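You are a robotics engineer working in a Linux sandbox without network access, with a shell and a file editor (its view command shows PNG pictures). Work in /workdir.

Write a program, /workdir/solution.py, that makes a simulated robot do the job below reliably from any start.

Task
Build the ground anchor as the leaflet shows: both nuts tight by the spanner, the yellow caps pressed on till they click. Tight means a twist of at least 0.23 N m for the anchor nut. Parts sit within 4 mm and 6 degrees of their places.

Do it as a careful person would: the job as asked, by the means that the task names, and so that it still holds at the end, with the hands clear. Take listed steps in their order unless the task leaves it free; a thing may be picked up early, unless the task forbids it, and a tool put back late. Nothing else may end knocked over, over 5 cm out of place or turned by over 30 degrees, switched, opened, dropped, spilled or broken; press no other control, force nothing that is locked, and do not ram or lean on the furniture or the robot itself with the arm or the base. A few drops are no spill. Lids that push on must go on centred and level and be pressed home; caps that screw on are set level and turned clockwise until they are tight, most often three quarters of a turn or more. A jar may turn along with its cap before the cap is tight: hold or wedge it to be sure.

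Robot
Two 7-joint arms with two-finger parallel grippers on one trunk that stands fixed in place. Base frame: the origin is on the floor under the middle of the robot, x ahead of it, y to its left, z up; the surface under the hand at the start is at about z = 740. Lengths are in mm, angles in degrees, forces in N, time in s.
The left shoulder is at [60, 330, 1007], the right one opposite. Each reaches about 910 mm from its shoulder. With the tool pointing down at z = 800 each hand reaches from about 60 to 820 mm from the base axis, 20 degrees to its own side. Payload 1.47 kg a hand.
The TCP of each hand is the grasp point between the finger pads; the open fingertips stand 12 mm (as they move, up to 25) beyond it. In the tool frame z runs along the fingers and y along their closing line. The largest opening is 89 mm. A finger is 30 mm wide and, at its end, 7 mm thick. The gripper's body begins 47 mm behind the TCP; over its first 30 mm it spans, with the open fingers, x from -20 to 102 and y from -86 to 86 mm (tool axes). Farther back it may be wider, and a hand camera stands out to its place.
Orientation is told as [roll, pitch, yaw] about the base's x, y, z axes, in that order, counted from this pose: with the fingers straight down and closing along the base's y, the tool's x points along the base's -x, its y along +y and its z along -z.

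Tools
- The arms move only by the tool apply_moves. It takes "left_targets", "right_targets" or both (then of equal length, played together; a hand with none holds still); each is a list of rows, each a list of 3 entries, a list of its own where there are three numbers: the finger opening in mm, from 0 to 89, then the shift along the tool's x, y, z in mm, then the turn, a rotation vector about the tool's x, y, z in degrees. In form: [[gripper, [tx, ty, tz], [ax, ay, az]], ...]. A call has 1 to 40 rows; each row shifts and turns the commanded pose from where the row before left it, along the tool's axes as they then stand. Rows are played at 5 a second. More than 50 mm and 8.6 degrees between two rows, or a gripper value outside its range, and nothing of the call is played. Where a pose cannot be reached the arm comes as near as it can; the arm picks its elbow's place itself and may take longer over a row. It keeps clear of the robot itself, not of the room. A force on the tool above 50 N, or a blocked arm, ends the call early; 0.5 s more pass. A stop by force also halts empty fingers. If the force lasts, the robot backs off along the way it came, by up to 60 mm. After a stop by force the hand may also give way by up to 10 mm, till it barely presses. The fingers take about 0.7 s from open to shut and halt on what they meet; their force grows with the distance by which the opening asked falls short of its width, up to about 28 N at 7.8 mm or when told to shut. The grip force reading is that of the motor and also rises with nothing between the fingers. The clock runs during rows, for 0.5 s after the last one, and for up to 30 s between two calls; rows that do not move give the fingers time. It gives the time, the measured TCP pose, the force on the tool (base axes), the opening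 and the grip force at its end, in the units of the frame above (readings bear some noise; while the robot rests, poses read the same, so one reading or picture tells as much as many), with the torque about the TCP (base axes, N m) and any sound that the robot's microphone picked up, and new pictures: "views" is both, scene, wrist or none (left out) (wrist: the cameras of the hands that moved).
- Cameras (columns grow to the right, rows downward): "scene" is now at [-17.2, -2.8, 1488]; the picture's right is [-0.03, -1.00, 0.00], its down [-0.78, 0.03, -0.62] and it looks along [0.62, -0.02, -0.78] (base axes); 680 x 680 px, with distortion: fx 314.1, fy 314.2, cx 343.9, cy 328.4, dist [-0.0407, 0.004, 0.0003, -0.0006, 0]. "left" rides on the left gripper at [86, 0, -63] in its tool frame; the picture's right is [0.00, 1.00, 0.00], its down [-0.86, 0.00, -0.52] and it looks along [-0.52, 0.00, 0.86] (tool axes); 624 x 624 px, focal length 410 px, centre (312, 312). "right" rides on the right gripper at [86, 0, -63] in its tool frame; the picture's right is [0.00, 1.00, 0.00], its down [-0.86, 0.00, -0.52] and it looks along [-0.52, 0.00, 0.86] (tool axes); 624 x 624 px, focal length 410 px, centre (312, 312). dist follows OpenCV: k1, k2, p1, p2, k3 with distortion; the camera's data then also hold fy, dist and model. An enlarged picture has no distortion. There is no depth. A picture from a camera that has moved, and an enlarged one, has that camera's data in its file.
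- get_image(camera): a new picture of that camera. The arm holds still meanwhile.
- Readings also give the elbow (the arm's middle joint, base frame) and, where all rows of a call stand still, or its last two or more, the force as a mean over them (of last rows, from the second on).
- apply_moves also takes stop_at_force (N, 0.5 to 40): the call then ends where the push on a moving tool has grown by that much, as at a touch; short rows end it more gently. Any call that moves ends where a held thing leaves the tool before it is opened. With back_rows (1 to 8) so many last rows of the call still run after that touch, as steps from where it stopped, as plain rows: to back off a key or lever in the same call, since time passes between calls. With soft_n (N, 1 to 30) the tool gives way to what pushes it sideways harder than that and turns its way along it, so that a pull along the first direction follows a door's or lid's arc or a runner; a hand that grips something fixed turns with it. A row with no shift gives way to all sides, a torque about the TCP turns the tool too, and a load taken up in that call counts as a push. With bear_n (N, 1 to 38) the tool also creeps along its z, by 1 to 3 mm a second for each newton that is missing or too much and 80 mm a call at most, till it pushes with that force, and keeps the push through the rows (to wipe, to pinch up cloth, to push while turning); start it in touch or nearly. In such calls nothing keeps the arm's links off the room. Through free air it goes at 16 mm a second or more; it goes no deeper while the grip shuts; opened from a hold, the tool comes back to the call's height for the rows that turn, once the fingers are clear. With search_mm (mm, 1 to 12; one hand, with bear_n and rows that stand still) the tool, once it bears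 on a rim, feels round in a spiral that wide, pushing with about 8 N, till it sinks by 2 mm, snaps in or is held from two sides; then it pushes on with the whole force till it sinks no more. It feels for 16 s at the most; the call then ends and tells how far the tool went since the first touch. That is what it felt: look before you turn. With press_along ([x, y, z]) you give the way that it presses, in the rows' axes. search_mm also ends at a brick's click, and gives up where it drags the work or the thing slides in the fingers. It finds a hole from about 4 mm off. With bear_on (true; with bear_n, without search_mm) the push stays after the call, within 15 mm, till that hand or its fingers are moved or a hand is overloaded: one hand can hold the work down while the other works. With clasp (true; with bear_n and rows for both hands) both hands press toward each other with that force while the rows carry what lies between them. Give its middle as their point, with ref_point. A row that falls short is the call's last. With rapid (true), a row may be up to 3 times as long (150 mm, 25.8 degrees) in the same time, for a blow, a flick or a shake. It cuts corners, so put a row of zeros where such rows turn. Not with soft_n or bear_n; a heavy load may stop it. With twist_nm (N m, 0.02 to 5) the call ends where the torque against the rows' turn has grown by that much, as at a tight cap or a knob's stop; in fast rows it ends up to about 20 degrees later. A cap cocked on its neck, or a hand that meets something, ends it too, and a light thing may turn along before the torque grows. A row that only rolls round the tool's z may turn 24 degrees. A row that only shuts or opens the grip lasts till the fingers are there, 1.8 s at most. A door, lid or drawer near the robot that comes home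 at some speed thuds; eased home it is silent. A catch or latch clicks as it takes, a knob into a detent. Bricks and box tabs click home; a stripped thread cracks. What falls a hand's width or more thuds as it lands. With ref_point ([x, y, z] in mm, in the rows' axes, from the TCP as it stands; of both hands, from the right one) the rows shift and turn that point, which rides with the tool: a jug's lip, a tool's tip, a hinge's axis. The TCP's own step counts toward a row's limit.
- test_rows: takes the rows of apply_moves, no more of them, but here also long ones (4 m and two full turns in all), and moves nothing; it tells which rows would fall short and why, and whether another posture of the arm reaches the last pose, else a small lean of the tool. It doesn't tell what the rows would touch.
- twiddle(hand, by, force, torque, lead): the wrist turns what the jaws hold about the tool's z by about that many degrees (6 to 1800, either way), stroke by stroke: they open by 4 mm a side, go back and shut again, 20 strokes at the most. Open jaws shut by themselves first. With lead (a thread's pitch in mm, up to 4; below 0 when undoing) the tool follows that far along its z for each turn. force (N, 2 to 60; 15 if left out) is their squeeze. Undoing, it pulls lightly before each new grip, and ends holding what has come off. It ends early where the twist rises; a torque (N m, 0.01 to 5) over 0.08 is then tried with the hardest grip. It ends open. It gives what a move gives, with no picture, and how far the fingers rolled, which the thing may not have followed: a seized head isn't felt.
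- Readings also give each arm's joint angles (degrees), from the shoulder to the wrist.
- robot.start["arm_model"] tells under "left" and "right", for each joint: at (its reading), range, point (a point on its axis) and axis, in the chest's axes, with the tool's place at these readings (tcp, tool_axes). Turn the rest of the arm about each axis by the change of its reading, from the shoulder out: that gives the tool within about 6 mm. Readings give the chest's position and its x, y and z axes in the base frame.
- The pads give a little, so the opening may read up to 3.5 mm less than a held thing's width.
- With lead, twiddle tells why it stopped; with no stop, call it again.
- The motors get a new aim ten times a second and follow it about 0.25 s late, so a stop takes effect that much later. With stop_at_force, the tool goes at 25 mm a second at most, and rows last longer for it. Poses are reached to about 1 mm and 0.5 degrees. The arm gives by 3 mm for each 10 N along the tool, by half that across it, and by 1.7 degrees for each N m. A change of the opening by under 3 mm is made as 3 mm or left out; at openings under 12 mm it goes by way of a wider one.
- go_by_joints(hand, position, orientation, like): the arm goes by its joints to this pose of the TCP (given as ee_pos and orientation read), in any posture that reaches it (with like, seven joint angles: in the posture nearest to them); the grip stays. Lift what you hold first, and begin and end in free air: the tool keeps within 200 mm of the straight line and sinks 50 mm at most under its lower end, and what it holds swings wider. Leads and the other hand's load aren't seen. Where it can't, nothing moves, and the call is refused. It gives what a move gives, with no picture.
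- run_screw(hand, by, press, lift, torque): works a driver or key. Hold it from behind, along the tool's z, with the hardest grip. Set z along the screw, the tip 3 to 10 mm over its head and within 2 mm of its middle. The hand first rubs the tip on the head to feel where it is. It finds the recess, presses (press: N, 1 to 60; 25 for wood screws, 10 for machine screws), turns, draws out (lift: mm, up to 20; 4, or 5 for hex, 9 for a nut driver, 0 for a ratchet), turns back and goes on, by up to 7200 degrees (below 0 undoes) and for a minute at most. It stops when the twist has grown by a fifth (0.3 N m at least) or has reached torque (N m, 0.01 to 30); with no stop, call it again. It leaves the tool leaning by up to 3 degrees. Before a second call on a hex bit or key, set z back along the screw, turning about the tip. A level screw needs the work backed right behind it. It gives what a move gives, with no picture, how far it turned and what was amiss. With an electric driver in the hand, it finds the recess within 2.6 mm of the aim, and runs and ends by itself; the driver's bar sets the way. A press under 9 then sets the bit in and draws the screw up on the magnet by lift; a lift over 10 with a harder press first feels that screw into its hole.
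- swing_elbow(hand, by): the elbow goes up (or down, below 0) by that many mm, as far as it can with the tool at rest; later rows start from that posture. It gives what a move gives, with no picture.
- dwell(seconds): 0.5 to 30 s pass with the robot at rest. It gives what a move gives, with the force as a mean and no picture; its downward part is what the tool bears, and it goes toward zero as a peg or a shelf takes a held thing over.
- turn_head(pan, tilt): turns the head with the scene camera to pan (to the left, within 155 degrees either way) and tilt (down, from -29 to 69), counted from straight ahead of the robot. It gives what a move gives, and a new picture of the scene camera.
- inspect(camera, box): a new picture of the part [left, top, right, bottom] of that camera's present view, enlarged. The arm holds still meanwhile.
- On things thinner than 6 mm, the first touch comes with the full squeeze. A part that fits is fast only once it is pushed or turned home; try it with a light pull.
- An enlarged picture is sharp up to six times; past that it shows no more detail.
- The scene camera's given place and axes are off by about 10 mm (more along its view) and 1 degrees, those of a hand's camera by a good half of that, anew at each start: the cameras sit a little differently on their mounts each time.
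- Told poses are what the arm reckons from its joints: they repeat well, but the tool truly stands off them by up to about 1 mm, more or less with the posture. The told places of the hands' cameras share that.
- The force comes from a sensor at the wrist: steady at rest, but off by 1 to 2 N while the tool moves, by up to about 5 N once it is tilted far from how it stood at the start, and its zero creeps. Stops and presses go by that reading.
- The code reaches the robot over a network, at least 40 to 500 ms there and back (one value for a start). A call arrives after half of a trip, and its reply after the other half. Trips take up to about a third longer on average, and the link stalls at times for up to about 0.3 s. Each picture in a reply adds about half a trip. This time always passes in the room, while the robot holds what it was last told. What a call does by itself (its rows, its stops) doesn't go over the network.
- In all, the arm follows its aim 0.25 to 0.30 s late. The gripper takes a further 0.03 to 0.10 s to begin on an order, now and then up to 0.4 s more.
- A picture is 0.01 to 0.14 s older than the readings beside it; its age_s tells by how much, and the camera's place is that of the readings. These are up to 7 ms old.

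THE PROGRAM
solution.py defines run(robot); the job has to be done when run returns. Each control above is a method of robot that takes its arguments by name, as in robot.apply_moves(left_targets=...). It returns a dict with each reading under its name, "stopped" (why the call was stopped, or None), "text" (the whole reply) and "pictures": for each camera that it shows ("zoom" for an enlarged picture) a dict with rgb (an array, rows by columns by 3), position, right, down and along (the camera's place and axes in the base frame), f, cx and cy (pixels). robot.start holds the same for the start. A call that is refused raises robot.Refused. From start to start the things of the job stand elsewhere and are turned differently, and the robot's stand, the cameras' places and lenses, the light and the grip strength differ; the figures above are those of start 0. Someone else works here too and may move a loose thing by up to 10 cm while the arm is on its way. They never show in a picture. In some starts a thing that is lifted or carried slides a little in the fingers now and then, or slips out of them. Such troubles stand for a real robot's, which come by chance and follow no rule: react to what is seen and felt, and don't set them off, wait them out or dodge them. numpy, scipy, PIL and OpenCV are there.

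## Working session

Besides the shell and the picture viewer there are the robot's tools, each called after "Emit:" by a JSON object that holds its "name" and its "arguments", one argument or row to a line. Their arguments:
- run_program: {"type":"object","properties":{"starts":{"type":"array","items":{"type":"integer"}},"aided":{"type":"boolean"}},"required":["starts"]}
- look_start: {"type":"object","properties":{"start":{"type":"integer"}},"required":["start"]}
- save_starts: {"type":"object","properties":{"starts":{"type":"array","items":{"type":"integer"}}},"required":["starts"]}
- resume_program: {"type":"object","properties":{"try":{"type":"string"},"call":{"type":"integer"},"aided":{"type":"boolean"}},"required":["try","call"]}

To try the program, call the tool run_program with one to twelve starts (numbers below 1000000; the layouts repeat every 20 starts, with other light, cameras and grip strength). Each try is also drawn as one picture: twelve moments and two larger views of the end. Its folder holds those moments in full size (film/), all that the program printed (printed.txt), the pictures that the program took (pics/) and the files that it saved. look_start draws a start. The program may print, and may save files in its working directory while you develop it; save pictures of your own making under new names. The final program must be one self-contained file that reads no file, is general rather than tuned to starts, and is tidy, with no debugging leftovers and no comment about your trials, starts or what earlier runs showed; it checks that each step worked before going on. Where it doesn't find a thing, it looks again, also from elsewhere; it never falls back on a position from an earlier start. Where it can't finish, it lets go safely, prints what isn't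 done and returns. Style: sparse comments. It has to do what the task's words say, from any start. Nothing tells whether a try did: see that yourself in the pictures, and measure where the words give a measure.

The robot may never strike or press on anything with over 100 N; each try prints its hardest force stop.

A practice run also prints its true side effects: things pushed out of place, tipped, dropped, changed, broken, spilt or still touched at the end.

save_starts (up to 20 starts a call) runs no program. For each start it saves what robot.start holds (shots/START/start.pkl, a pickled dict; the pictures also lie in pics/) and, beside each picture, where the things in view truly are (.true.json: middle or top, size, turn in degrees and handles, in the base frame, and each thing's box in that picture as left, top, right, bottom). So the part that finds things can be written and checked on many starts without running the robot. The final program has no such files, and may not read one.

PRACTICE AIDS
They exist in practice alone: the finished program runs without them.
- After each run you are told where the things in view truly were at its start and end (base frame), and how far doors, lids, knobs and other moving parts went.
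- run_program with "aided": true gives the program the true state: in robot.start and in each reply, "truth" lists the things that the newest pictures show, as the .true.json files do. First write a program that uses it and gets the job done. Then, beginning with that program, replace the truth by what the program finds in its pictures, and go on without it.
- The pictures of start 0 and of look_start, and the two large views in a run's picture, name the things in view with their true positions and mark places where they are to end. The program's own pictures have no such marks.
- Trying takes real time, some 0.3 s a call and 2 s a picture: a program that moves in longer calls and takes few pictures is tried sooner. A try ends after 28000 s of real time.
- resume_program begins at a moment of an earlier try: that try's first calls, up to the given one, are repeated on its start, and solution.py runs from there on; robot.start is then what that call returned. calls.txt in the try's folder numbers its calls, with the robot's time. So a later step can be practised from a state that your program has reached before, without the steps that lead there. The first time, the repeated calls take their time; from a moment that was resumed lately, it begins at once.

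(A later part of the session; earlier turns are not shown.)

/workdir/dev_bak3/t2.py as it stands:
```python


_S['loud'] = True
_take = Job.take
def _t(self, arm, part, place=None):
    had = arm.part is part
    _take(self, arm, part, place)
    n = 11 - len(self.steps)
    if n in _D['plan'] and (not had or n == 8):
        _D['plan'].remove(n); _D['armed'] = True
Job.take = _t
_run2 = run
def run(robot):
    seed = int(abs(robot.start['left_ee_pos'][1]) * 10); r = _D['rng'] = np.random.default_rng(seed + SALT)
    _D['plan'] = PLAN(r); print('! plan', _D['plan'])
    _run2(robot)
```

```bash
cd /workdir; cat dev/p4_job.py
```

```text
# ---------------------------------------------------------------- parts

class Grip:
    """A way to hold a part: the tool's pose in the part's frame and the width between the pads."""

    def __init__(self, point, yaw, tips, width, play=5.0, cost=0.0, run=0.0):
        """run: how far from the point the part may be taken as well, along the pads."""
        self.tip, self.opening = tip_reach(width), min(width + 2 * play, OPEN)
        self.hold = Pose([point[0], point[1], tips + self.tip], hand_axes(yaw))
        self.width, self.cost, self.run = width, cost, run
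        section = ((-3, 0), (2, 0), (7, 0), (0, 10), (14, 10), (0, 22), (14, 22), (14, 35), (18, 40), (40, 60))
        self.fingers = np.array([(x, side * (self.opening / 2 + y), self.tip - z)
                                 for y, z in section for x in np.linspace(-15, 15, 7) for side in (-1, 1)])
        self.hull = np.vstack([self.fingers, HAND])


class Part:
    """height: of its frame over a flat surface; rest: the same over the board as it lies ready.

    tumble: the tilt from which it still falls upright, and the next tilt at which it lies still.
    """

    def __init__(self, shape, solid, height, rest, side, grips, leeway=(8.0, 4.0, 1.0), tumble=(90, 180)):
        self.shape, self.solid, self.height, self.rest, self.side = shape, solid, height, rest, side
        self.grips, self.leeway, self.tumble, self.name = grips, leeway, tumble, shape.name
        self.close_shape, self.sure = (HEAD_SHAPE, 0.70) if shape is SPANNER_SHAPE else (shape, 0.77)
        self.round = shape.period != 360
        self.reversible = shape in (RING_SHAPE, WASHER_SHAPE, NUT_SHAPE)

    def settled(self, pose, ground):
        """The pose the right way up if both ways are alike, level if it nearly is, and not sunk into the ground."""
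        middle = pose(self.solid.middle)
        if self.reversible and pose.tilt > 90:
            pose = pose.turned(180 * pose.R[:, 0], middle)
        if pose.tilt < (7 if self.round else 3):
            pose = pose.turned(-lean_and_yaw(pose.R)[0], middle)
        return pose.raised(np.clip(-np.quantile(ground.clearances(self.solid.points(pose)), 0.3), 0, 3))

    def blocks(self, place):
        points, tube = place(self.shape.edges[:, :3]), self.shape.tube
        groups = points[:, None] if tube else [points]
        return [((g[:, 0].min() - tube, g[:, 0].max() + tube, g[:, 1].min() - tube, g[:, 1].max() + tube),
                 place.p[2] + tube) for g in groups]


def bow_grips():
    for point in arc((-22, 0), 42, 46, 115, 245, n=13):
        yaw = np.degrees(np.arctan2(point[4], point[3]))
        for flip in (0, 180):
            yield Grip(point, yaw + flip, -4.0, 13.5, play=7.0, cost=abs(point[1]) / 400)


def round_grips(step, tips, width):
    return [Grip((0, 0), yaw, tips, width) for yaw in range(0, 360, step)]


RING = Part(RING_SHAPE, RING_SOLID, 6.0, 10.0, 1, list(bow_grips()), leeway=(8.0, 5.0, 8.0))
CLAMP = Part(CLAMP_SHAPE, CLAMP_SOLID, 14.0, 14.0, 1,
             [Grip((-9.5, 0), yaw, -7.0, 47.0, play=4.0, run=26.0) for yaw in (90, 270)]
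             + [Grip((-9.5, 0), yaw, -6.0, 76.0, play=4.0, cost=0.05, run=14.0) for yaw in (0, 180)], tumble=(70, 90))
WASHER = Part(WASHER_SHAPE, WASHER_SOLID, 3.0, 11.0, -1, round_grips(15, -6.0, 26.0))
NUT = Part(NUT_SHAPE, NUT_SOLID, 8.0, 14.0, -1, round_grips(60, -6.5, 17.0))
CAP = Part(CAP_SHAPE, CAP_SOLID, 15.0, 15.0, -1, round_grips(15, -9.0, 26.0), tumble=(35, 86))
SPANNER = Part(SPANNER_SHAPE, SPANNER_SOLID, 7.0, 17.0, 0, [Grip((SHANK_HOLD, SHANK_Y), 180, -8.5, 13.5, run=40.0)],
               tumble=(78, 180))


def makeshift_grips(part, pose, ground, count):
    """Random holds on a part that lies askew, as (cost, grip, tool, pitch), all in the anchor's frame.

    pitch: how the hand is to lean when it sets the part down, so that this comes as near to upright as it can.
    """
    solid, frame = part.solid, pose
    if part is SPANNER and abs(pose.R[2, 1]) > 0.7:  # on edge it is taken by its faces
        frame = pose.turned(-np.sign(pose.R[2, 1]) * 90 * pose.R[:, 0], pose(solid.middle))
    for _ in range(count):
        grip = part.grips[RANDOM.integers(len(part.grips))]
        run, rise, turned = RANDOM.uniform(-1, 1, 3) * [grip.run, part.height / 4 - 0.7, 30 * part.round]
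        aside, lean, skew = RANDOM.uniform(-1, 1, 3) * RANDOM.uniform(0, 1, 3) ** RANDOM.choice([0, 2]) * [12, 42, 25]
        pads = frame @ Pose([*grip.hold.p[:2], solid.middle[2]], spin(turned) @ grip.hold.R)
        across = pads.R @ turn([skew, 0, 0])[:, 1] * RANDOM.choice([-1, 1])
        level = unit(np.cross(UP, across))
        axes = np.stack([level, across, np.cross(level, across)], 1) @ turn([0, lean, 0])
        depth = RANDOM.uniform(2, 14)
        tool = Pose(pads([run, 0, rise]) + axes @ [aside, 0, depth - grip.tip], axes)
        short = max(0.0, -ground.clearances(tool(grip.hull)).min()) / max(-axes[2, 2], 0.5)
        tool, depth = tool @ Pose([0, 0, -short]), depth - short
        hull = tool(grip.hull)
        if -axes[2, 2] < 0.72 or depth < 0.8 or ground.clearances(hull).min() < -0.1 or hull[:, 0].max() > FAR_LIMIT:
            continue
        body, top = solid.points(tool.inv() @ pose), tool.R.T @ frame.R[:, 2]
        beside = inside(np.abs(body), (-1, 16, grip.opening / 2 - 1, 60), solid.tube) & (body[:, 2] < grip.tip + 2)
        if beside.any() or body[:, 2].min() < -42 + solid.tube:
            continue
        upright = wrap(np.degrees(np.arctan2(top[0], -top[2])) - 25, 180 if part.reversible else 360) + 25
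        pitch = np.clip(upright, -20, 70)
        tilt = abs(upright - pitch)
        if tilt > part.tumble[0]:
            pitch = np.clip(upright - np.sign(upright) * part.tumble[1], -20, 70)
            tilt = part.tumble[1] + 4 * abs(abs(upright - pitch) - part.tumble[1])
        vertical = hand_axes(0, [0, pitch, 0])[2]
        drop = max(0.0, (body @ vertical).min() - solid.tube - (grip.hull @ vertical).min())
        pinched = np.mean([ground.clearances(hull + 3 * way).min() < -1 for way in ring_of(1, 4) @ np.eye(2, 3)])
        cost = (tilt + 0.15 * np.degrees(np.arccos(-axes[2, 2])) + 0.1 * abs(pitch) + 2 * drop
                + 0.8 * abs(skew) + 0.3 * abs(run) + 0.7 * abs(aside) + 25 / depth + 20 * pinched
                + 0.3 * abs(turned) * (part is NUT) + 100 * grip.cost)
        yield cost, grip, tool, pitch


def locate(view, shape, guess, reach, leeway, yaw_range=6):
    """The shape's pose near the guess, or None."""
    for _, level in match(view, shape, guess.p, reach, (guess.yaw - yaw_range, guess.yaw + yaw_range), 2):
        start = Pose(level.p, turn(lean_and_yaw(guess.R)[0]) @ (level.R if shape.period else spin(guess.yaw)))
        pose, support = refine([view], shape, start, leeway, Pose(guess.p, start.R))
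        if support > 0.5 and shape.coloured(view, pose):
            return pose
    return None


# ---------------------------------------------------------------- the workplace

class Bench:
    """Getting about, finding the anchor, and finding, taking and putting down the parts."""

    def __init__(self, robot):
        self.scene = robot.start["pictures"]["scene"]
        self.left, self.right = Arm(robot, "left"), Arm(robot, "right")
        self.rough = None
        self.ground, self.fitted = Ground(), []
        self.missed, self.homes, self.last_seen, self.astray = [], {}, {}, set()

    def go(self, arm, goal, grip=None):
        cruise = (arm.anchor or self.rough).p[2] + STUD_TOP + 55
        if not arm.travel(goal, cruise, grip):
            raise Trouble("a move was cut short")
        if goal.p[2] > cruise + 70:
            arm.tuck()

    def park(self, arm):
        near = self.rough.p if self.rough else np.array([0.0, 0.0, TABLE_Z - TABLE])
        goal = Pose([340.0, near[1] + arm.sign * 470, near[2] + 230], hand_axes(arm.sign * 150))
        if arm.travel(goal, near[2] + 150, None if arm.part else 20):
            arm.tuck()

    def view(self, arm, point, radius, distance, about, pitch=0.0):
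        """Goes to look at the point from one side, keeping clear of what stands behind the board."""
        stand = arm.view_pose(point, distance, arm.anchor.yaw + arm.sign * about, pitch)
        beyond = arm.anchor.inv()(stand(HAND))[:, 0].max() - BOARD_BOX[1] - 25
        self.go(arm, stand.shifted(-max(beyond, 0.0) * arm.anchor.R[:, 0]), None if arm.part else OPEN)
        return arm.look(point, radius)

    def use(self, arm):
        other = self.right if arm is self.left else self.left
        if self.rough is None:
            arm.tuck()
            other.tuck()
            self.find_anchor()
        if abs(other.aim.p[1] - self.rough.p[1]) < 440:
            self.park(other)
        if arm.anchor is None:
            self.calibrate(arm)

    # ---- the anchor

    def find_anchor(self):
        picture = self.scene
        for head in ((0, 55), (25, 50), (-25, 50), None):
            view = View(picture, told_camera(picture))
            slab = find_slab(view, [450.0, 0.0, TABLE_Z - TABLE + SLAB], (400, 550))
            if slab:
                self.rough = slab.raised(-SLAB)
                return
            if head:
                self.park(self.left)
                self.park(self.right)
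                picture = self.left.ask("turn_head", pan=head[0], tilt=head[1])["pictures"]["scene"]
        raise Trouble("the slab was not found")

    def survey(self, arm):
        """A wide view of the slab from the hand, and the anchor's rough pose in it."""
        near = arm.anchor or self.rough
        for about, pitch in ((90, 20), (135, 12), (60, 12)):
            self.go(arm, arm.view_pose(near.p, 330, arm.sign * about, pitch))
            view = arm.look()
            slab = find_slab(view, near.raised(SLAB).p, (220, 240), 2.0)
            if slab:
                return view, slab.raised(-SLAB)
        raise Trouble("the hand's camera does not show the slab")

    def calibrate(self, arm):
        """Finds the camera's true place on the hand and the anchor's pose from several views of the rivets."""
        view, first = self.survey(arm)
        grey = np.median(view.colours(first(box(-68, 70, -80, 80, SLAB, n=20)[:, :3])), axis=0)
        arm.gains = arm.gains * grey.mean() / grey
        sigma = np.array([6, 6, 9, 0.7, 0.7, 0.7, 25, 25, 8, 8])

        def unpack(x):
            return CAMERA_MOUNT @ Pose(x[:3], turn(x[3:6])), Pose(first.p + x[6:9], spin(x[9]) @ first.R)

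        def misses(x):
            mount, anchor = unpack(x)
            return np.concatenate([(view.pixels(anchor(RIVETS[k]), view.tool @ mount) - u) / view.scale(anchor.p)
                                   for view, k, u in sightings])

        x, sightings, anchor = np.zeros(10), [], first
        views = [(280, 90, 20, 0, (0, 0)), (280, 90, 20, 0, (0, 110)), (280, 90, 20, 0, (0, -110)),
                 (175, 90, 0, 0, (0, 0)), (210, 30, 0, 0, (0, 0)), (210, 60, 0, 20, (0, 0)), (210, 120, 0, -20, (0, 0)),
                 (190, 180, 0, 0, (0, 0)), (200, 235, 0, 0, (0, 0)), (260, 135, 0, 0, (0, 0)),
                 (190, 150, 24, 0, (0, 0)), (230, 60, 10, 0, (-50, 0)), (230, 110, -10, 0, (0, 0))]
        for count, (distance, about, pitch, roll, aside) in enumerate(views, 1):
            self.go(arm, arm.view_pose(anchor([*aside, 0]), distance, arm.sign * about, pitch, roll), OPEN)
            reach = 16 if sightings else 40
            view = arm.look(anchor.p, 64 + reach)
            sighted = find_rivets(view, anchor, reach)
            if sighted:
                sightings += [(view, k, view.pixels(point)) for k, point in sighted.items()]
                x = least_squares(lambda x: np.r_[misses(x) / 0.6, x / sigma], x, loss="soft_l1").x
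                arm.mount, anchor = unpack(x)
            if count >= 9 and len(sightings) >= 26 and np.median(np.abs(misses(x))) < 0.4:
                arm.anchor = anchor
                return
        raise Trouble("the rivets could not be made out")

    def find_again(self, arm):
        """Finds the anchor anew by its rivets, in case it has been moved; a fallen part may hide them."""
        for attempt, about in enumerate((90, 150, 90, 150, 210)):
            near = arm.anchor if attempt < 2 else self.survey(arm)[1]
            self.go(arm, arm.view_pose(near.p, 240, arm.sign * about), OPEN)
            sighted = find_rivets(arm.look(near.p, 104), near, 40)
            if sighted:
                seen, model = np.array(list(sighted.values())), RIVETS[list(sighted)]
                R = spin(np.angle(np.vdot((model - model.mean(0)) @ [1, 1j, 0], seen @ [1, 1j, 0]), deg=True))
                found = Pose(seen.mean(0) - R @ model.mean(0), R)
                if norm(found(RIVETS) - arm.anchor(RIVETS)) > 4:
                    arm.anchor = found
                return

    def see(self, arm, part, place, leeway, reach=5, yaw_range=8):
        """Looks for the part at its place on the anchor, from other sides if need be; gives its pose or None."""
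        guess = arm.anchor @ place
        middle = guess(part.shape.edges[:, :3].mean(0))
        for about in (180, 110, 40) if part.round else (90, 150, 210):
            self.go(arm, arm.view_pose(middle, 140 + 1.5 * part.shape.radius, arm.sign * about), max(arm.grip, 60))
            view = arm.look(middle, part.shape.radius + reach + 3)
            pose = locate(view, part.shape, guess, reach, leeway, 30 if part.round else yaw_range)
            if pose:
                return pose
        return None

    # ---- finding and taking parts

    def candidates(self, arm, part):
        """Yields (views, pose, whether it lies level on the board): where it was lost, lies ready, or elsewhere."""
        home = (0, 205 * part.side) if part.side else (-100, 0)
        if part in self.last_seen:
            self.astray.add(part)
            yield from self.strays(arm, part, self.last_seen[part])
        if part not in self.astray:
            centre = arm.anchor([*home, BOARD])
            view = self.view(arm, centre, 135, 340, 90, 22)
            finds = []
            for score, start in match(view, part.shape, centre + part.rest * UP, 150, count=5):
                if score > 0.3 and part.shape.coloured(view, start):
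                    pose, support = refine([view], part.shape, start, (5.0, *part.leeway[1:]))
                    if support > 0.4:
                        finds.append((score + support, pose))
            for _, pose in sorted(finds, key=lambda find: -find[0]):
                yield [view], pose, True
        for spot in [home] + [(x, arm.sign * y) for y in (0, 190, -130, 360) for x in (60, -100)]:
            yield from self.strays(arm, part, spot)

    def hunt(self, arm, part, centre, reach):
        """Looks from four sides for the part in any pose round centre, which is given in the anchor's frame."""
        point, wide = arm.anchor(centre), reach > 60
        radius = reach + (10 if wide else part.solid.radius)
        distance = 300 if wide else 160 + radius
        ahead = arm.sign * (arm.bearing(point) - arm.anchor.yaw)
        views = [self.view(arm, point, radius, distance + 2 * pitch, ahead + about, pitch)
                 for about, pitch in ((300, 0), (180, 0), (60, 0), (120, 22))]
        finds = []
        for score, pose in search(views, part.solid, arm.anchor, self.ground, centre, reach, 90000 if wide else 45000):
            middle = pose(part.solid.middle)
            fitted = any(other is part and norm((place.p - middle)[:2]) < 10 for other, place in self.fitted)
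            if score > part.sure - (0.17 if wide else 0.1) and middle[0] < FAR_LIMIT - 14 and not fitted:
                finds.append((score, part.settled(pose, self.ground), middle))
        return views, sorted(finds, key=lambda find: norm(find[2] - centre) if find[0] > part.sure else 1e3 - find[0])

    def strays(self, arm, part, spot):
        """Yields what is found of the part round the spot, after a closer look where there is doubt."""
        wide, finds = self.hunt(arm, part, np.array([*spot, BOARD + 15]), 125)
        for find in finds:
            views, closer = (wide, [find]) if find[0] > part.sure else self.hunt(arm, part, find[2], 28)
            for _, pose, _ in closer[:1]:
                yield views, arm.anchor @ pose, pose.tilt < 1 and pose.p[2] < BOARD + part.rest + 4

    def clear_spot(self, arm, part):
        """The emptiest bit of the board on the arm's side, in the anchor's frame."""
        view = self.view(arm, arm.anchor([-30, 205 * arm.sign, BOARD]), 200, 360, 90, 22)
        x, y = np.mgrid[-170:170:2.0, 40:380:2.0]
        points = np.stack([x, arm.sign * y, np.full_like(x, BOARD)], -1)
        free = is_blue(view.colours(arm.anchor(points), cv2.blur(view.image, (3, 3)))) & view.shows(arm.anchor(points))
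        room = cv2.distanceTransform(np.uint8(free & (x > -170)), cv2.DIST_L2, 5)
        room = cv2.GaussianBlur(room, (0, 0), part.solid.radius / 6)
        return points[np.unravel_index(room.argmax(), room.shape)]

    def makeshift(self, arm, part, pose, views):
        """The best hold on a part that lies askew, as (grip, tool, pitch), or None."""
        best = np.inf, None
        for cost, grip, tool, pitch in makeshift_grips(part, arm.anchor.inv() @ pose, self.ground, 20000):
            if cost > best[0]:
                continue
            off_slab = ~inside(tool(grip.fingers), SLAB_BOX)
            tool = arm.anchor @ tool
            before = tool @ Pose([0, 0, -65])
            if abs(arm.roll(tool)) < 150 and all(norm(arm.within_reach(at).p - at.p) < 10 for at in (before, tool)):
                free = np.any([is_blue(view.colours(tool(grip.fingers))) for view in views], 0)
                cost += 150 * np.mean(off_slab & ~free) + 30 * self.misses(tool)
                best = min(best, (cost, (grip, tool, pitch)), key=lambda option: option[0])
        return best[1]

    def lay_out(self, arm, part, pose, grip, tool, pitch):
        """Moves a part that lies askew or in the way to a clear spot, and turns it toward upright."""
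        self.missed.append(tool)
        yaw = arm.anchor.yaw + arm.sign * 90
        goal = Pose(R=hand_axes(yaw, spin(yaw) @ [0, pitch, 0]))
        laid = goal @ tool.inv() @ pose
        if part is SPANNER and abs(laid.R[2, 1]) > 0.7:
            goal = goal.turned(25 * unit(np.cross(laid.R[:, 2], UP)), goal.p)
            laid = goal @ tool.inv() @ pose
        on_end = part is SPANNER and abs(laid.R[2, 0]) > 0.5
        if part in self.homes and abs(laid.R[2, 2]) > 0.9:
            spot = self.homes[part](part.solid.middle)
        else:  # what is stood on end falls toward the hand
            spot = arm.anchor(self.clear_spot(arm, part)) - 60 * on_end * spin(yaw)[:, 0]
        goal.p = spot - [*laid(part.solid.middle)[:2], part.solid.points(laid)[:, 2].min() - part.solid.tube]
        self.go(arm, tool @ Pose([0, 0, -65]), grip.opening)
        arm.feel(tool, 4, step=4)
        if norm(arm.pose.p - tool.p) < 4:
            arm.set_grip(0)
            held = arm.pose.inv() @ pose
            if arm.width > 1.5 and arm.feel(arm.aim.raised(20), 12, step=4):
                arm.part, arm.held, arm.origin = part, held, pose
                arm.rise(90)
                self.go(arm, goal.raised(140))
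                arm.move(goal.raised(30))
                arm.feel(goal.raised(-15), 3, step=3)
                return self.let_go(arm, *((50, 110) if on_end else (14, 30)))
            arm.set_grip(grip.opening)
        arm.move(arm.aim @ Pose([0, 0, -65]), step=10)

    def misses(self, tool):
        """How often a grip like this one has failed."""
        return sum(norm(tool.p - old.p) < 15 and abs(wrap(hand_yaw(tool) - hand_yaw(old))) < 25
                   for old in self.missed)

    def crowding(self, arm, view, part, pose, grip):
        """How much stands in the fingers' way for this grip; infinite where the hand must not go."""
        tool = pose @ grip.hold
        hull = arm.anchor.inv()(tool(grip.hull))
        hull[:, 2] += max(0.0, (arm.anchor.inv() @ pose).p[2] - part.height - hull[:, 2].min())
        if self.ground.clearances(hull).min() < -2.5 or hull[:, 0].max() > FAR_LIMIT:
            return np.inf
        soles = tool([(x, side * y, grip.tip) for x in np.linspace(-18, 18, 13) for side in (-1, 1)
                      for y in np.linspace(grip.width / 2 + 2, grip.opening / 2 + 11, 7)])
        rgb = view.colours(soles)
        other = ~is_blue(rgb)
        if part is RING:
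            other &= redness(rgb) < 0.05
        return 4 * float(other.mean()) + max(0.0, hull[:, 0].max() - BOARD_BOX[1]) / 400

    def choose_grip(self, arm, view, part, pose, place):
        best = np.inf, None
        for grip in part.grips:
            tool = pose @ grip.hold
            roll = max(abs(arm.roll(at @ grip.hold)) for at in ([pose, arm.anchor @ place] if place else [pose]))
            if roll < 160 and norm(arm.within_reach(tool).p - tool.p) < 25:
                cost = grip.cost + (roll / 200) ** 4 / 4 + self.misses(tool)
                cost += self.crowding(arm, view, part, pose, grip)
                best = min(best, (cost, grip), key=lambda option: option[0])
        return best[1]

    def take(self, arm, part, place=None):
        """Picks the part up, with a grip that also suits the place where it is to go."""
        if arm.part is part:
            return
        failed = []
        for _ in range(10):
            for views, pose, level in self.candidates(arm, part):
                fresh = sum(norm(pose.p - point) < 10 for point in failed) < 2
                grip = level and fresh and self.choose_grip(arm, views[-1], part, pose, place)
                makeshift = not grip and len(views) > 1 and self.makeshift(arm, part, pose, views)
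                if grip or makeshift:
                    break
            else:
                break
            if len(views) > 1:
                self.last_seen[part] = (arm.anchor.inv() @ pose)(part.solid.middle)[:2]
            if makeshift:
                self.lay_out(arm, part, pose, *makeshift)
            elif self.grasp(arm, part, pose, grip, views[-1]):
                return
            else:
                failed.append(pose.p)
                self.missed.append(pose @ grip.hold)
        raise Trouble(f"no {part.name} could be picked up")

    def grasp(self, arm, part, pose, grip, overview):
        shape = part.close_shape
        self.go(arm, (pose @ grip.hold).raised(26), grip.opening)
        view = arm.look(pose(shape.edges[:, :3].mean(0)), shape.radius + 9)
        near = locate(view, shape, pose, 8, part.leeway)
        if near is None:
            return False
        if part in (RING, SPANNER) and norm(near.p - pose.p) < 5:
            near = refine([view, overview], part.shape, near, part.leeway)[0]
        goal = near @ grip.hold
        arm.move(goal.raised(14))
        arm.feel(goal, 4, step=3)
        floor = near.p[2] - part.height + grip.tip
        if arm.pose.p[2] < max(goal.p[2] + 1.8, floor + 2.5):
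            arm.set_grip(grip.width - 10)
            if -4.5 < arm.width - grip.width < 3:
                arm.part, arm.held = part, arm.pose.inv() @ near
                arm.origin = self.homes.setdefault(part, near) if part is SPANNER else near
                arm.rise(14)
                return True
            arm.set_grip(grip.opening)
        arm.rise(30)
        return False

    def in_hand(self, arm, view=None):
        """Looks how the part now sits in the fingers; tells how far it has slid."""
        part, shape = arm.part, arm.part.close_shape
        view = view or arm.look((arm.pose @ arm.held)(shape.edges[:, :3].mean(0)), shape.radius + 8)
        leeway = {RING: (3.0, 4.0, 8.0), SPANNER: (3.0, 1.0, 0.7)}.get(part, (2.0, 1.0, 3.0))
        pose = locate(view, shape, view.tool @ arm.held, 8, leeway)
        if pose is None:
            raise Trouble(f"the {part.name} is not seen in the fingers")
        before, arm.held = arm.held, view.tool.inv() @ pose
        return norm(arm.held.p - before.p)

    def part_with(self, arm):
        self.last_seen[arm.part] = (arm.anchor.inv() @ arm.pose @ arm.held)(arm.part.solid.middle)[:2]
        arm.part = None

    def let_go(self, arm, by=8, back=30):
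        self.part_with(arm)
        arm.set_grip(arm.width + by)
        arm.move(arm.aim @ Pose([0, 0, -back]), step=8, rest=0)

    def put_back(self, arm):
        """Sets what the hand holds down where it was taken from."""
        self.go(arm, arm.origin.raised(16) @ arm.held.inv())
        with suppress(Trouble):
            self.in_hand(arm)
        goal = arm.origin @ arm.held.inv()
        arm.move(goal.raised(10))
        arm.feel(goal.raised(-3), 2.5)
        self.let_go(arm)

    def free_hand(self, arm):
        """After a mishap: lifts the hand clear and puts back what it still holds."""
        arm.aim = arm.pose
        if arm.part and (arm.reading("grasp_force") < 8 or "left the tool" in str(arm.reply["stopped"])):
            self.part_with(arm)
        arm.rise(30)
        if arm.part:
            self.put_back(arm)
```

```bash
cd /workdir; cat dev/p5_steps.py; cat dev/hook.py dev/dropper.py dev/t2.py
```

```text
# ---------------------------------------------------------------- the job

class Job(Bench):
    def __init__(self, robot):
        super().__init__(robot)
        left, right = self.left, self.right
        self.steps = [("the ring laid in its groove", left, self.lay_ring), ("the clamp put on", left, self.lay_clamp)]
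        for text, arm, action in (("washer put on", right, self.lay_washer), ("nut run down", right, self.run_nut),
                                  ("nut tightened", left, self.tighten), ("cap pressed on", right, self.press_cap)):
            self.steps += [(f"the {side} {text}", arm, partial(action, stud=stud))
                           for side, stud in zip(("left", "right"), STUDS)]
        self.steps.insert(8, ("the spanner put back", left, self.return_spanner))

    def build(self):
        """Works through the steps. Each looks at its own result; after a miss it first looks what is there."""
        while self.steps:
            name, arm, action = self.steps[0]
            for attempt in range(6):
                try:
                    self.use(arm)
                    if attempt and not arm.part:
                        self.find_again(arm)
                    action(arm, again=attempt > 0)
                    break
                except (Trouble, ValueError, cv2.error) as trouble:
                    print(f"{name}: {trouble}")
                    self.clear(arm)
            else:
                return
            self.steps.pop(0)

    def clear(self, arm):
        for _ in range(3):
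            try:
                return self.free_hand(arm)
            except Trouble as trouble:
                print(f"freeing the {arm.side} hand: {trouble}")

    # ---- bringing parts to the anchor

    def sight(self, arm, shape, place, view):
        """Corrects the anchor's pose by a mark on it; tells whether the mark was where it belongs."""
        guess = arm.anchor @ place
        pose = locate(view, shape, guess, 4, (2.0, 0.7, 0.05), 3 if shape is STUD_PAIR else 30)
        if pose:
            R = spin(pose.yaw) if shape is STUD_PAIR else arm.anchor.R
            arm.anchor = Pose(pose.p - R @ place.p, R)
        return pose

    def bring(self, arm, place, hover, again):
        """Carries the held part to just over its place, by the studs or the nut as they are seen from there."""
        def goal(height):
            return (arm.anchor @ place).raised(height) @ arm.held.inv()

        shape, mark = STUD_PAIR, Pose([STUDS[0][0], 0, STUD_TOP])
        if arm.part is CAP:
            shape, mark = NUT_SHAPE, Pose([*place.p[:2], NUT_TOP])
        if arm.part is RING:
            self.go(arm, goal(hover + 8))
        else:
            for extra in (0, 20, 10):
                stand = goal(hover + 12)
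                front = arm.held(arm.part.shape.edges[:, :3])[:, 0].max()
                rear = (stand.inv() @ arm.anchor @ mark)(shape.edges[:, :3])[:, 0].min()
                self.go(arm, stand.shifted((rear - max(front, 15) + 5 - extra) * unit(stand.R[:, 0] * [1, 1, 0])))
                if self.sight(arm, shape, mark, arm.look(arm.anchor(mark.p), shape.radius + 6)):
                    break
            else:
                if not again:
                    raise Trouble("the anchor is not where it was")
        self.in_hand(arm)
        for _ in range(3):
            if Pose(R=goal(hover).R @ DOWN).tilt > 14:
                raise Trouble(f"the {arm.part.name} sits askew in the fingers")
            arm.move(goal(hover + 6), goal(hover))
            if self.in_hand(arm) < 0.4:
                break
        return goal(0)

    def set_on(self, arm, again, part, place, hover, on, stop=-1.5, yaw=180):
        """Fetches a part and lowers it till it bears, less than on above its place; it stays in the fingers."""
        self.take(arm, part, None if part.round else place)
        if part.round:
            place = Pose(place.p, spin(yaw + (Pose(R=DOWN) @ arm.held).yaw))
        for attempt in range(3):
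            goal = self.bring(arm, place, hover, again or attempt > 0)
            arm.feel(goal.raised(stop), 2, step=0.7)
            if arm.pose.p[2] - goal.p[2] > on and part.round:
                arm.bear(3, search_mm=3)
            if arm.pose.p[2] - goal.p[2] < on:
                return
            arm.rise(hover)
        raise Trouble(f"the {part.name} did not go on")

    def built(self, part, place):
        self.fitted.append((part, place))
        self.ground.add(part.blocks(place))
        self.last_seen.pop(part, None)

    def sits(self, arm, part, place, shift, angle):
        pose = self.see(arm, part, place, (3.0, 3.0, 4.0))
        if pose is None:
            return False
        off = (arm.anchor @ place).inv() @ pose
        return norm(off.p) < shift and (off.tilt if part.round else norm(vector_of(off.R))) < angle

    def lay(self, arm, again, part, place, shift, **how):
        if not (again and self.sits(arm, part, place, shift, 4)):
            self.set_on(arm, again, part, place, **how)
            self.let_go(arm)
            if not self.sits(arm, part, place, shift, 4):
                raise Trouble(f"the {part.name} does not sit in its place")
        self.built(part, place)

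    def lay_ring(self, arm, again):
        self.lay(arm, again, RING, Pose([GROOVE_X, 0, PLATE + 6]), 2.8, hover=38, on=8)

    def lay_clamp(self, arm, again):
        place = Pose([STUDS[0][0], 0, CLAMP_TOP])
        if CLAMP in self.last_seen and not self.sits(arm, CLAMP, place, 2.2, 4):
            # a clamp that has fallen may have knocked the ring out of its groove
            self.take(arm, CLAMP)
            self.put_back(arm)
            self.ground, self.fitted = Ground(), []
            self.lay_ring(arm, again)
        self.lay(arm, again, CLAMP, place, 2.2, hover=32, on=4)

    def lay_washer(self, arm, again, stud):
        place = Pose(stud + WASHER_TOP * UP)
        if again:
            self.push_down(arm, place)
        self.lay(arm, again, WASHER, place, 2.2, hover=17, on=8, stop=4)

    def push_down(self, arm, place):
        """Strokes down the stud with a fingertip on either side, which frees a washer that hangs askew."""
        flat = Pose(arm.anchor(place.p) + tip_reach(14) * UP, hand_axes(arm.anchor.yaw + 180))
        self.go(arm, flat.raised(28), 14)
        for _ in range(2):
            if arm.feel(flat.raised(4), 3, step=0.8):
                break
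            arm.bear(5, search_mm=2)
        arm.rise(30)

    # ---- nuts

    def run_nut(self, arm, again, stud):
        place = Pose(stud + NUT_TOP * UP)
        nut = again and self.see(arm, NUT, place.raised(4), (2.0, 6.0, 3.0))
        if nut and norm((nut.p - arm.anchor(stud))[:2]) < 3:
            self.go(arm, self.nut_grip(arm, nut).raised(16), 27)
            arm.feel(self.nut_grip(arm, nut), 4)
        else:
            self.set_on(arm, again, NUT, place, hover=15, on=10.2, stop=7)
            arm.bear(5)
            self.part_with(arm)
        above = 9.5
        for _ in range(7):
            stopped = arm.twiddle(720, lead=PITCH, torque=FINGER_TWIST)
            guess = Pose(arm.anchor(place.raised(max(above - 3, 0)).p), spin(hand_yaw(arm.pose)))
            nut = locate(arm.look(guess.p, 20), NUT_SHAPE, guess, 6, (2.0, 4.0, 1.0), 30)
            if nut is None:
                arm.rise(30)
                nut = self.see(arm, NUT, place.raised(max(above - 3, 0)), (2.0, 4.0, 1.0))
                if nut is None:
                    raise Trouble("the nut is not on its stud")
                self.go(arm, self.nut_grip(arm, nut).raised(16), 27)
            above = nut.p[2] - arm.anchor(place.p)[2]
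            if stopped and above < 1.3:
                arm.rise(30)
                return self.built(NUT, place)
            arm.move(arm.aim.raised(2), rest=0)
            arm.feel(self.nut_grip(arm, nut), 4)
        raise Trouble("the nut did not run down")

    @staticmethod
    def nut_grip(arm, nut):
        yaw = hand_yaw(arm.aim) - np.clip(arm.roll(arm.aim), -30, 30)
        return Pose(nut.p + (tip_reach(17) - 6) * UP, hand_axes(yaw + wrap(nut.yaw - yaw, 60)))

    def tighten(self, arm, again, stud):
        """Slides the spanner onto the nut and pulls it round clockwise, taking a new bite where the swing ends."""
        self.take(arm, SPANNER)
        middle, end = (25, -50) if stud[1] > 0 else (40, -38)
        for _ in range(4):
            nut, rest = self.engage(arm, Pose(stud + NUT_TOP * UP), middle)

            def twist():
                force, torque = arm.reading("force") - rest[0], arm.reading("ft_torque") - rest[1]
                return torque[2] + np.cross(arm.pose.p - nut.p, force)[2] / 1000

            def swing(angle):
                along = (arm.pose @ arm.held).R[:, 0]
                relief = np.clip(0.1 * (arm.reading("force") - rest[0]) @ along, -1, 1) * along
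                return arm.move(arm.aim.turned(angle * UP, nut.p).shifted(relief), rest=2)

            most = 0.0
            while most < TIGHT_TWIST and (arm.anchor.inv() @ arm.pose @ arm.held).yaw > end and swing(-2.5):
                most = max(most, twist())
            for _ in range(6):
                swing(0.8)
                if twist() < 0.08:
                    break
            swing(1.0)
            engaged = self.on_nut(arm, nut)
            self.disengage(arm, twist)
            if most >= TIGHT_TWIST and engaged:
                return
        raise Trouble("the nut did not come tight")

    def engage(self, arm, place, middle):
        """Slides the jaw over the nut's flats; gives the nut's pose and the sensor's readings in free air."""
        def goal(back, lift=0.0):
            yaw = arm.anchor.yaw + middle
            yaw += wrap(nut.yaw - JAW_ANGLE - yaw, 60) if nut else 0
            point = arm.anchor(place.p) - back * spin(yaw + JAW_ANGLE)[:, 0]
            return Pose(point + (0.4 + lift) * UP, spin(yaw)) @ arm.held.inv()

        for aside in (36, -36, 36, -36):
            nut = None
            stand = goal(0, 16)
            self.go(arm, stand.shifted((stand @ arm.held).R @ [8, aside, 0]))
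            nut = self.sight(arm, NUT_SHAPE, place, arm.look(arm.anchor(place.p), 20))
            if nut is None:
                continue
            middle = (arm.anchor.inv() @ goal(26) @ arm.held).yaw
            arm.move(goal(26, 16))
            self.in_hand(arm)
            arm.move(goal(26, 12))
            if arm.feel(goal(26), 3, step=3):
                self.in_hand(arm)
                arm.move(goal(22), rest=3)
                rest = arm.reading("force"), arm.reading("ft_torque")
                arm.feel(goal(4.5), 10)
                if norm((arm.pose(arm.held.p) - nut.p)[:2]) < 6.5:
                    return nut, rest
                arm.feel(goal(24), 15, step=3)
            arm.rise(16)
        raise Trouble("the spanner did not go onto the nut")

    @staticmethod
    def on_nut(arm, nut):
        """Whether the nut is seen between the jaws."""
        view = arm.look(nut.p, 26)
        head = locate(view, HEAD_SHAPE, view.tool @ arm.held, 5, (3.0, 1.0, 0.7))
        return norm(((head or view.tool @ arm.held).p - nut.p)[:2]) < 8

    @staticmethod
    def disengage(arm, twist):
        head = arm.pose @ arm.held
        out = -spin(head.yaw + JAW_ANGLE)[:, 0]
        for _ in range(6):
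            left = 16 - (arm.pose(arm.held.p) - head.p) @ out
            if left < 1 or arm.feel(arm.aim.shifted(left * out), 10, step=2):
                break
            arm.move(arm.aim.turned((0.7 if twist() > -0.04 else -0.7) * UP, arm.pose(arm.held.p)), rest=2)
        arm.rise(16)

    def return_spanner(self, arm, again):
        def lies_at_home():
            home = self.homes[SPANNER]
            self.go(arm, arm.view_pose(home([-60, 0, 0]), 270, home.yaw + 180, 15), OPEN)
            return locate(arm.look(home([-70, 0, 0]), 110), SPANNER_SHAPE, home, 14, SPANNER.leeway, 12) is not None

        if again and not arm.part and lies_at_home():
            return
        self.take(arm, SPANNER)
        self.put_back(arm)
        if not lies_at_home():
            raise Trouble("the spanner does not lie where it was")

    # ---- caps

    def press_cap(self, arm, again, stud):
        place = Pose(stud + CAP_TOP * UP)
        if not again:
            arm.clicks = 0
        cap = again and self.see(arm, CAP, place, (2.0, 2.0, 4.0))
        if not cap:
            self.set_on(arm, again, CAP, place, hover=16, on=5, yaw=-90)
            arm.bear(8)
            self.let_go(arm)
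        top = Pose(arm.anchor(place.p) + (1 + tip_reach(0)) * UP, hand_axes(arm.anchor.yaw - 90))
        if not arm.clicks:
            self.go(arm, top.raised(12), 0)
            arm.set_grip(0)
            arm.feel(top.raised(-3), 4)
            rest = arm.reading("force")
            for _ in range(20):
                force = arm.reading("force") - rest
                if arm.clicks or force[2] > 41:
                    break
                push = np.r_[np.clip(0.15 * force[:2], -0.8, 0.8), -1.6]
                arm.play([arm.aim.shifted(push)] * 3)
            arm.rise(30)
        if not self.sits(arm, CAP, place, 3.5, 5):
            raise Trouble("the cap does not sit on its nut")
        if not arm.clicks:
            raise Trouble("the cap did not click")
        self.built(CAP, place)


def run(robot):
    job = Job(robot)
    try:
        job.build()
    finally:
        for arm in (job.left, job.right):
            if arm.part:
                job.clear(arm)
            with suppress(Trouble):
                job.park(arm)
    for name, _, _ in job.steps:
        print(f"not done: {name}")


# ---- dev hook
import pickle as _pk, time as _time, traceback as _tb
np.set_printoptions(precision=2, suppress=True, linewidth=220)
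import builtins as _bi
_LOG = open('log.txt', 'w')
def print(*a):
    t = ' '.join(map(str, a)); _LOG.write(t + '\n'); _LOG.flush()
    if t.startswith(('the ', 'not done', 'END', 'freeing', '! NO', '! HUNT', '! MAKE')) and 'forced' not in t: _bi.print(t[:200])
_S = dict(n=0, calls=0, verbose=True, save=True, job=None)
_call = Arm.call
def _c(self, control, **a):
    old = self.reply
    try: return _call(self, control, **a)
    finally:
        if self.reply is not old: _log(self, control, self.reply)
def _log(self, control, r):
    _S['calls'] += 1
    extra = [k for k in r['text'].split('\n') if not k.startswith(('left_', 'right_', 'time_s', 'chest', 'head')) and 'joints allow' not in k and k.strip()]
    extra = [e.replace("the force on the tool changed by as much as was asked; the commanded pose now lies on the row's line, as far along as the tool got", 'touch') for e in extra]
    extra = [e.replace('; the commanded pose is now the measured one', '') for e in extra]
    if control not in ('inspect', 'get_image') and (_S['verbose'] or extra):
        s = self.side
        print(f"  #{_S['calls']} t{r['time_s']} {s[0]} {control[:5]} p{r[s+'_ee_pos']} o{r[s+'_orientation']} F{r[s+'_force']} T{r[s+'_ft_torque']} w{r[s+'_gripper_width']}/{r[s+'_grasp_force']} E{np.round(r[s+'_elbow']).astype(int).tolist()} J{np.round(r[s+'_joint angles']).astype(int).tolist()}".replace(', ', ' '), *extra)
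Arm.call = _c
_look = Arm.look
def _l(self, point=None, radius=None):
    v = _look(self, point, radius); _S['calls'] += 1; _S['n'] += 1; v.n = _S['n']
    if _S['save']:
        cv2.imwrite(f"v{v.n:03d}.png", np.clip(v.image / np.float32(self.gains), 0, 255).round().astype(np.uint8)[:, :, ::-1])
        an = self.anchor
        _pk.dump(dict(cam=(v.camera.p, v.camera.R), tool=(v.tool.p, v.tool.R), opening=v.opening, f=v.f, centre=v.centre, gains=self.gains, side=self.side, anchor=None if an is None else (an.p, an.R), point=point), open(f"v{v.n:03d}.pkl", 'wb'))
    return v
Arm.look = _l
def ps(p, ref=None):
    if p is None: return 'None'
    if ref is not None: p = ref.inv() @ p
    l, y = lean_and_yaw(p.R if p.R[2, 2] > 0 else p.R @ DOWN)
    return '[%.2f %.2f %.2f | %.1f %.1f y%.1f]' % (*p.p, l[0], l[1], y)
_refine = refine
def refine(views, shape, start, leeway, prior=None):
    pose, sup = _refine(views, shape, start, leeway, prior)
    if shape.name not in ('rivet',):
        v = views[0]; n = getattr(v, 'n', 0)
        print(f"    v{n} {shape.name} {ps(pose)} sup {sup:.2f} col {shape.coloured(v, pose)}" + (f" tool {ps(Pose(R=DOWN) @ v.tool.inv() @ pose)}" if v.tool is not None and norm(v.tool.p - pose.p) < 110 else ''))
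        if _S['save']:
            im = getattr(v, 'ov', None)
            if im is None: im = v.ov = np.ascontiguousarray(np.clip(255 * (v.image / 255) ** .7, 0, 255).astype(np.uint8))
            P = shape.outline(pose, v.camera.p)[0]
            for u in v.pixels(P[v.shows(P)]): cv2.circle(im, tuple(np.round(u * 8).astype(int).tolist()), 9, (0, 255, 0) if sup > .5 else (255, 0, 255), -1, cv2.LINE_AA, 3)
            cv2.putText(im, f'v{n}', (5, 22), 0, .8, (255, 255, 0), 2)
            cv2.imwrite(f"o{n:03d}.jpg", im[:, :, ::-1])
    return pose, sup
_cal = Bench.calibrate
def _k(self, arm):
    vb = _S['verbose']; _S['verbose'] = False
    _cal(self, arm); _S['verbose'] = vb
    d = CAMERA_MOUNT.inv() @ arm.mount
    print('CAL', arm.side, d.p, vector_of(d.R), ps(arm.anchor), arm.gains, 'call', _S['calls'])
Bench.calibrate = _k
def _P(p): return None if p is None else (p.p.tolist(), p.R.tolist())
def _U(p): return None if p is None else Pose(*p)
_PARTS = {p.name: p for p in (RING, CLAMP, WASHER, NUT, CAP, SPANNER)}
def dump(job, name):
    st = {}
    for a in (job.left, job.right):
        st[a.side] = dict(mount=_P(a.mount), gains=np.array(a.gains).tolist(), anchor=_P(a.anchor), aim=_P(a.aim), grip=a.grip, part=a.part and a.part.name, held=_P(a.held), origin=_P(a.origin))
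    st.update(rough=_P(job.rough), left_steps=len(job.steps), fitted=[(p.name, _P(q)) for p, q in job.fitted], call=_S['calls'], homes={p.name: _P(q) for p, q in job.homes.items()}, last={p.name: list(map(float, q)) for p, q in job.last_seen.items()}, astray=[p.name for p in job.astray])
    open(name + '.state', 'w').write(repr(st))
def restore(job, st):
    for a in (job.left, job.right):
        s = st[a.side]; a.mount = _U(s['mount']); a.gains = np.array(s['gains']); a.anchor = _U(s['anchor']); a.aim = _U(s['aim']); a.grip = s['grip']
        a.part = _PARTS.get(s['part']); a.held = _U(s['held']); a.origin = _U(s['origin'])
    job.homes = {_PARTS[n]: _U(q) for n, q in st.get('homes', {}).items()}
    job.last_seen = {_PARTS[n]: q for n, q in st.get('last', {}).items()}
    job.rough = _U(st['rough']); job.steps = job.steps[len(job.steps) - st['left_steps']:]
    last = dict(job.last_seen)
    for n, q in st['fitted']: job.built(_PARTS[n], _U(q))
    job.last_seen = last; job.astray = {_PARTS[n] for n in st.get('astray', [])}
class _Proxy:
    def __init__(s, robot):
        s._r = robot; s.Refused = robot.Refused
        s.start = dict(robot.dwell(seconds=0.5)); s.start['pictures'] = {c: robot.get_image(camera=c)['pictures'][c] for c in ('left', 'right')}; s.start['pictures']['scene'] = None
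    def __getattr__(s, k): return getattr(s._r, k)
def resumed(robot, st):
    j = Job(_Proxy(robot)); restore(j, st); _S['calls'] = st['call'] + 3; _S['job'] = j
    return j
_use = Bench.use
_init = Job.__init__
def _in(self, robot): _init(self, robot); _S['job'] = self
Job.__init__ = _in
_T0 = _time.time()
def _u(self, arm):
    _use(self, arm); n = 11 - len(self.steps); _S['job'] = self
    k = _S.setdefault('tries', {}).setdefault(n, 0); _S['tries'][n] += 1
    print(f'STEP {n}.{k} {self.steps[0][0]} call {_S["calls"]} t {arm.reply["time_s"]} real {_time.time() - _T0:.0f} cpu {_time.process_time():.0f}'); dump(self, f's{n}_{k}')
Bench.use = _u
_sight = Job.sight
def _si(self, arm, shape, place, view):
    old = arm.anchor; p = _sight(self, arm, shape, place, view)
    print('  SIGHT', shape.name, p and ps(Pose(arm.anchor(place.p), arm.anchor.R), old @ Pose(place.p))); return p
Job.sight = _si
_search = search
def search(views, solid, anchor, ground, centre, reach, count):
    f = _search(views, solid, anchor, ground, centre, reach, count)
    print('!' if _S.get('loud') else ' ', 'HUNT v%d' % views[0].n, np.round(centre).astype(int).tolist(), reach, ' ; '.join('%.2f %s t%.0f' % (sc, np.round(p(solid.middle)).astype(int).tolist(), p.tilt) for sc, p in f[:3]))
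    for v in views[1::2]:
        im = np.ascontiguousarray(np.clip(255 * (v.image / 255) ** .7, 0, 255).astype(np.uint8))
        for (sc, p), col in zip(f, [(0, 255, 0), (255, 0, 255), (255, 255, 0)]):
            P = anchor @ p; e = P.inv()(v.camera.p) - solid.body - solid.middle
            for u in v.pixels(solid.points(P)[np.maximum(*((e * n).sum(1) for n in solid.normals)) >= 0]): cv2.circle(im, tuple(np.round(u * 8).astype(int).tolist()), 14, col, -1, cv2.LINE_AA, 3)
        cv2.putText(im, f'v{v.n}', (5, 22), 0, .8, (255, 255, 0), 2); cv2.imwrite(f"o{v.n:03d}.jpg", im[:, :, ::-1])
    return f
_mk = Bench.makeshift
def _m(self, arm, part, pose, views):
    dump(self, 'm%d' % _S['n'])
    r = _mk(self, arm, part, pose, views)
    if r is None: return print('! NO MAKESHIFT', part.name, ps(pose, arm.anchor))
    grip, tool, pitch = r
    print('!' if _S.get('loud') else ' ', 'MAKESHIFT', part.name, ps(pose, arm.anchor), 't%.0f' % pose.tilt, 'w', grip.width, 'tool', ps(arm.anchor.inv() @ tool), 'pitch %.0f' % pitch, 'call', _S['calls']); return r
Bench.makeshift = _m
_see = Bench.see
def _se(self, arm, part, place, *a, **k):
    p = _see(self, arm, part, place, *a, **k); print('  SEE', part.name, ps(p, arm.anchor @ place)); return p
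Bench.see = _se
_ih = Bench.in_hand
def _i(self, arm, view=None):
    r = _ih(self, arm, view)
    if r > 0.6: print('  SLID %.2f' % r, ps(Pose(R=DOWN) @ arm.held))
    return r
Bench.in_hand = _i
_br = Job.bring
def _b(self, arm, *a):
    g = _br(self, arm, *a); print('  GOAL', ps(g)); return g
Job.bring = _b
_run = run
def run(robot):
    if 'STATE' not in globals(): _run(robot)
    else:
        j = resumed(robot, STATE); j.build(); [j.park(a) for a in (j.left, j.right)]
    print('END left', len(_S['job'].steps), 't', max(a.reply['time_s'] for a in (_S['job'].left, _S['job'].right)), 'real %.0f cpu %.0f' % (_time.time() - _T0, _time.process_time()))


# ---- practice only: lets the held part fall during the next carry
_D = dict(armed=False, rng=None)
_call2 = Arm.call
def _cd(self, control, **a):
    key = f'{self.side}_targets'
    if _D['armed'] and control == 'apply_moves' and self.part and len(a.get(key, [])) > 5 and 'stop_at_force' not in a:
        rows = a[key]; flat = [k for k, r in enumerate(rows) if np.hypot(*r[1][:2]) > 3]
        if len(flat) > 3:
            lo = _D.get('from', 0.3)
            k = flat[int(_D['rng'].uniform(lo, 1) * len(flat))]
            rows = rows[:k] + [[min(self.width + 12, 89.0), r[1], r[2]] for r in rows[k:k + 2]]
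            _D['armed'] = False; name = self.part.name
            r = _call2(self, control, **{**a, key: rows})
            r['stopped'] = 'the held thing left the tool'; self.grip = rows[-1][0]; self.aim = self.pose
            print('! dropped', name, (self.anchor.inv()(self.pose.p)).round())
            raise Trouble('the %s slipped out (forced)' % name)
    return _call2(self, control, **a)
Arm.call = _cd


_S['loud'] = False
_take = Job.take
def _t(self, arm, part, place=None):
    had = arm.part is part
    _take(self, arm, part, place)
    n = 11 - len(self.steps)
    if n in _D['plan'] and (not had or n == 8):
        _D['plan'].remove(n); _D['armed'] = True
Job.take = _t
_run2 = run
def run(robot):
    seed = int(abs(robot.start['left_ee_pos'][1]) * 10); r = _D['rng'] = np.random.default_rng(seed + SALT)
    _D['plan'] = PLAN(r); print('! plan', _D['plan'])
    _run2(robot)
```

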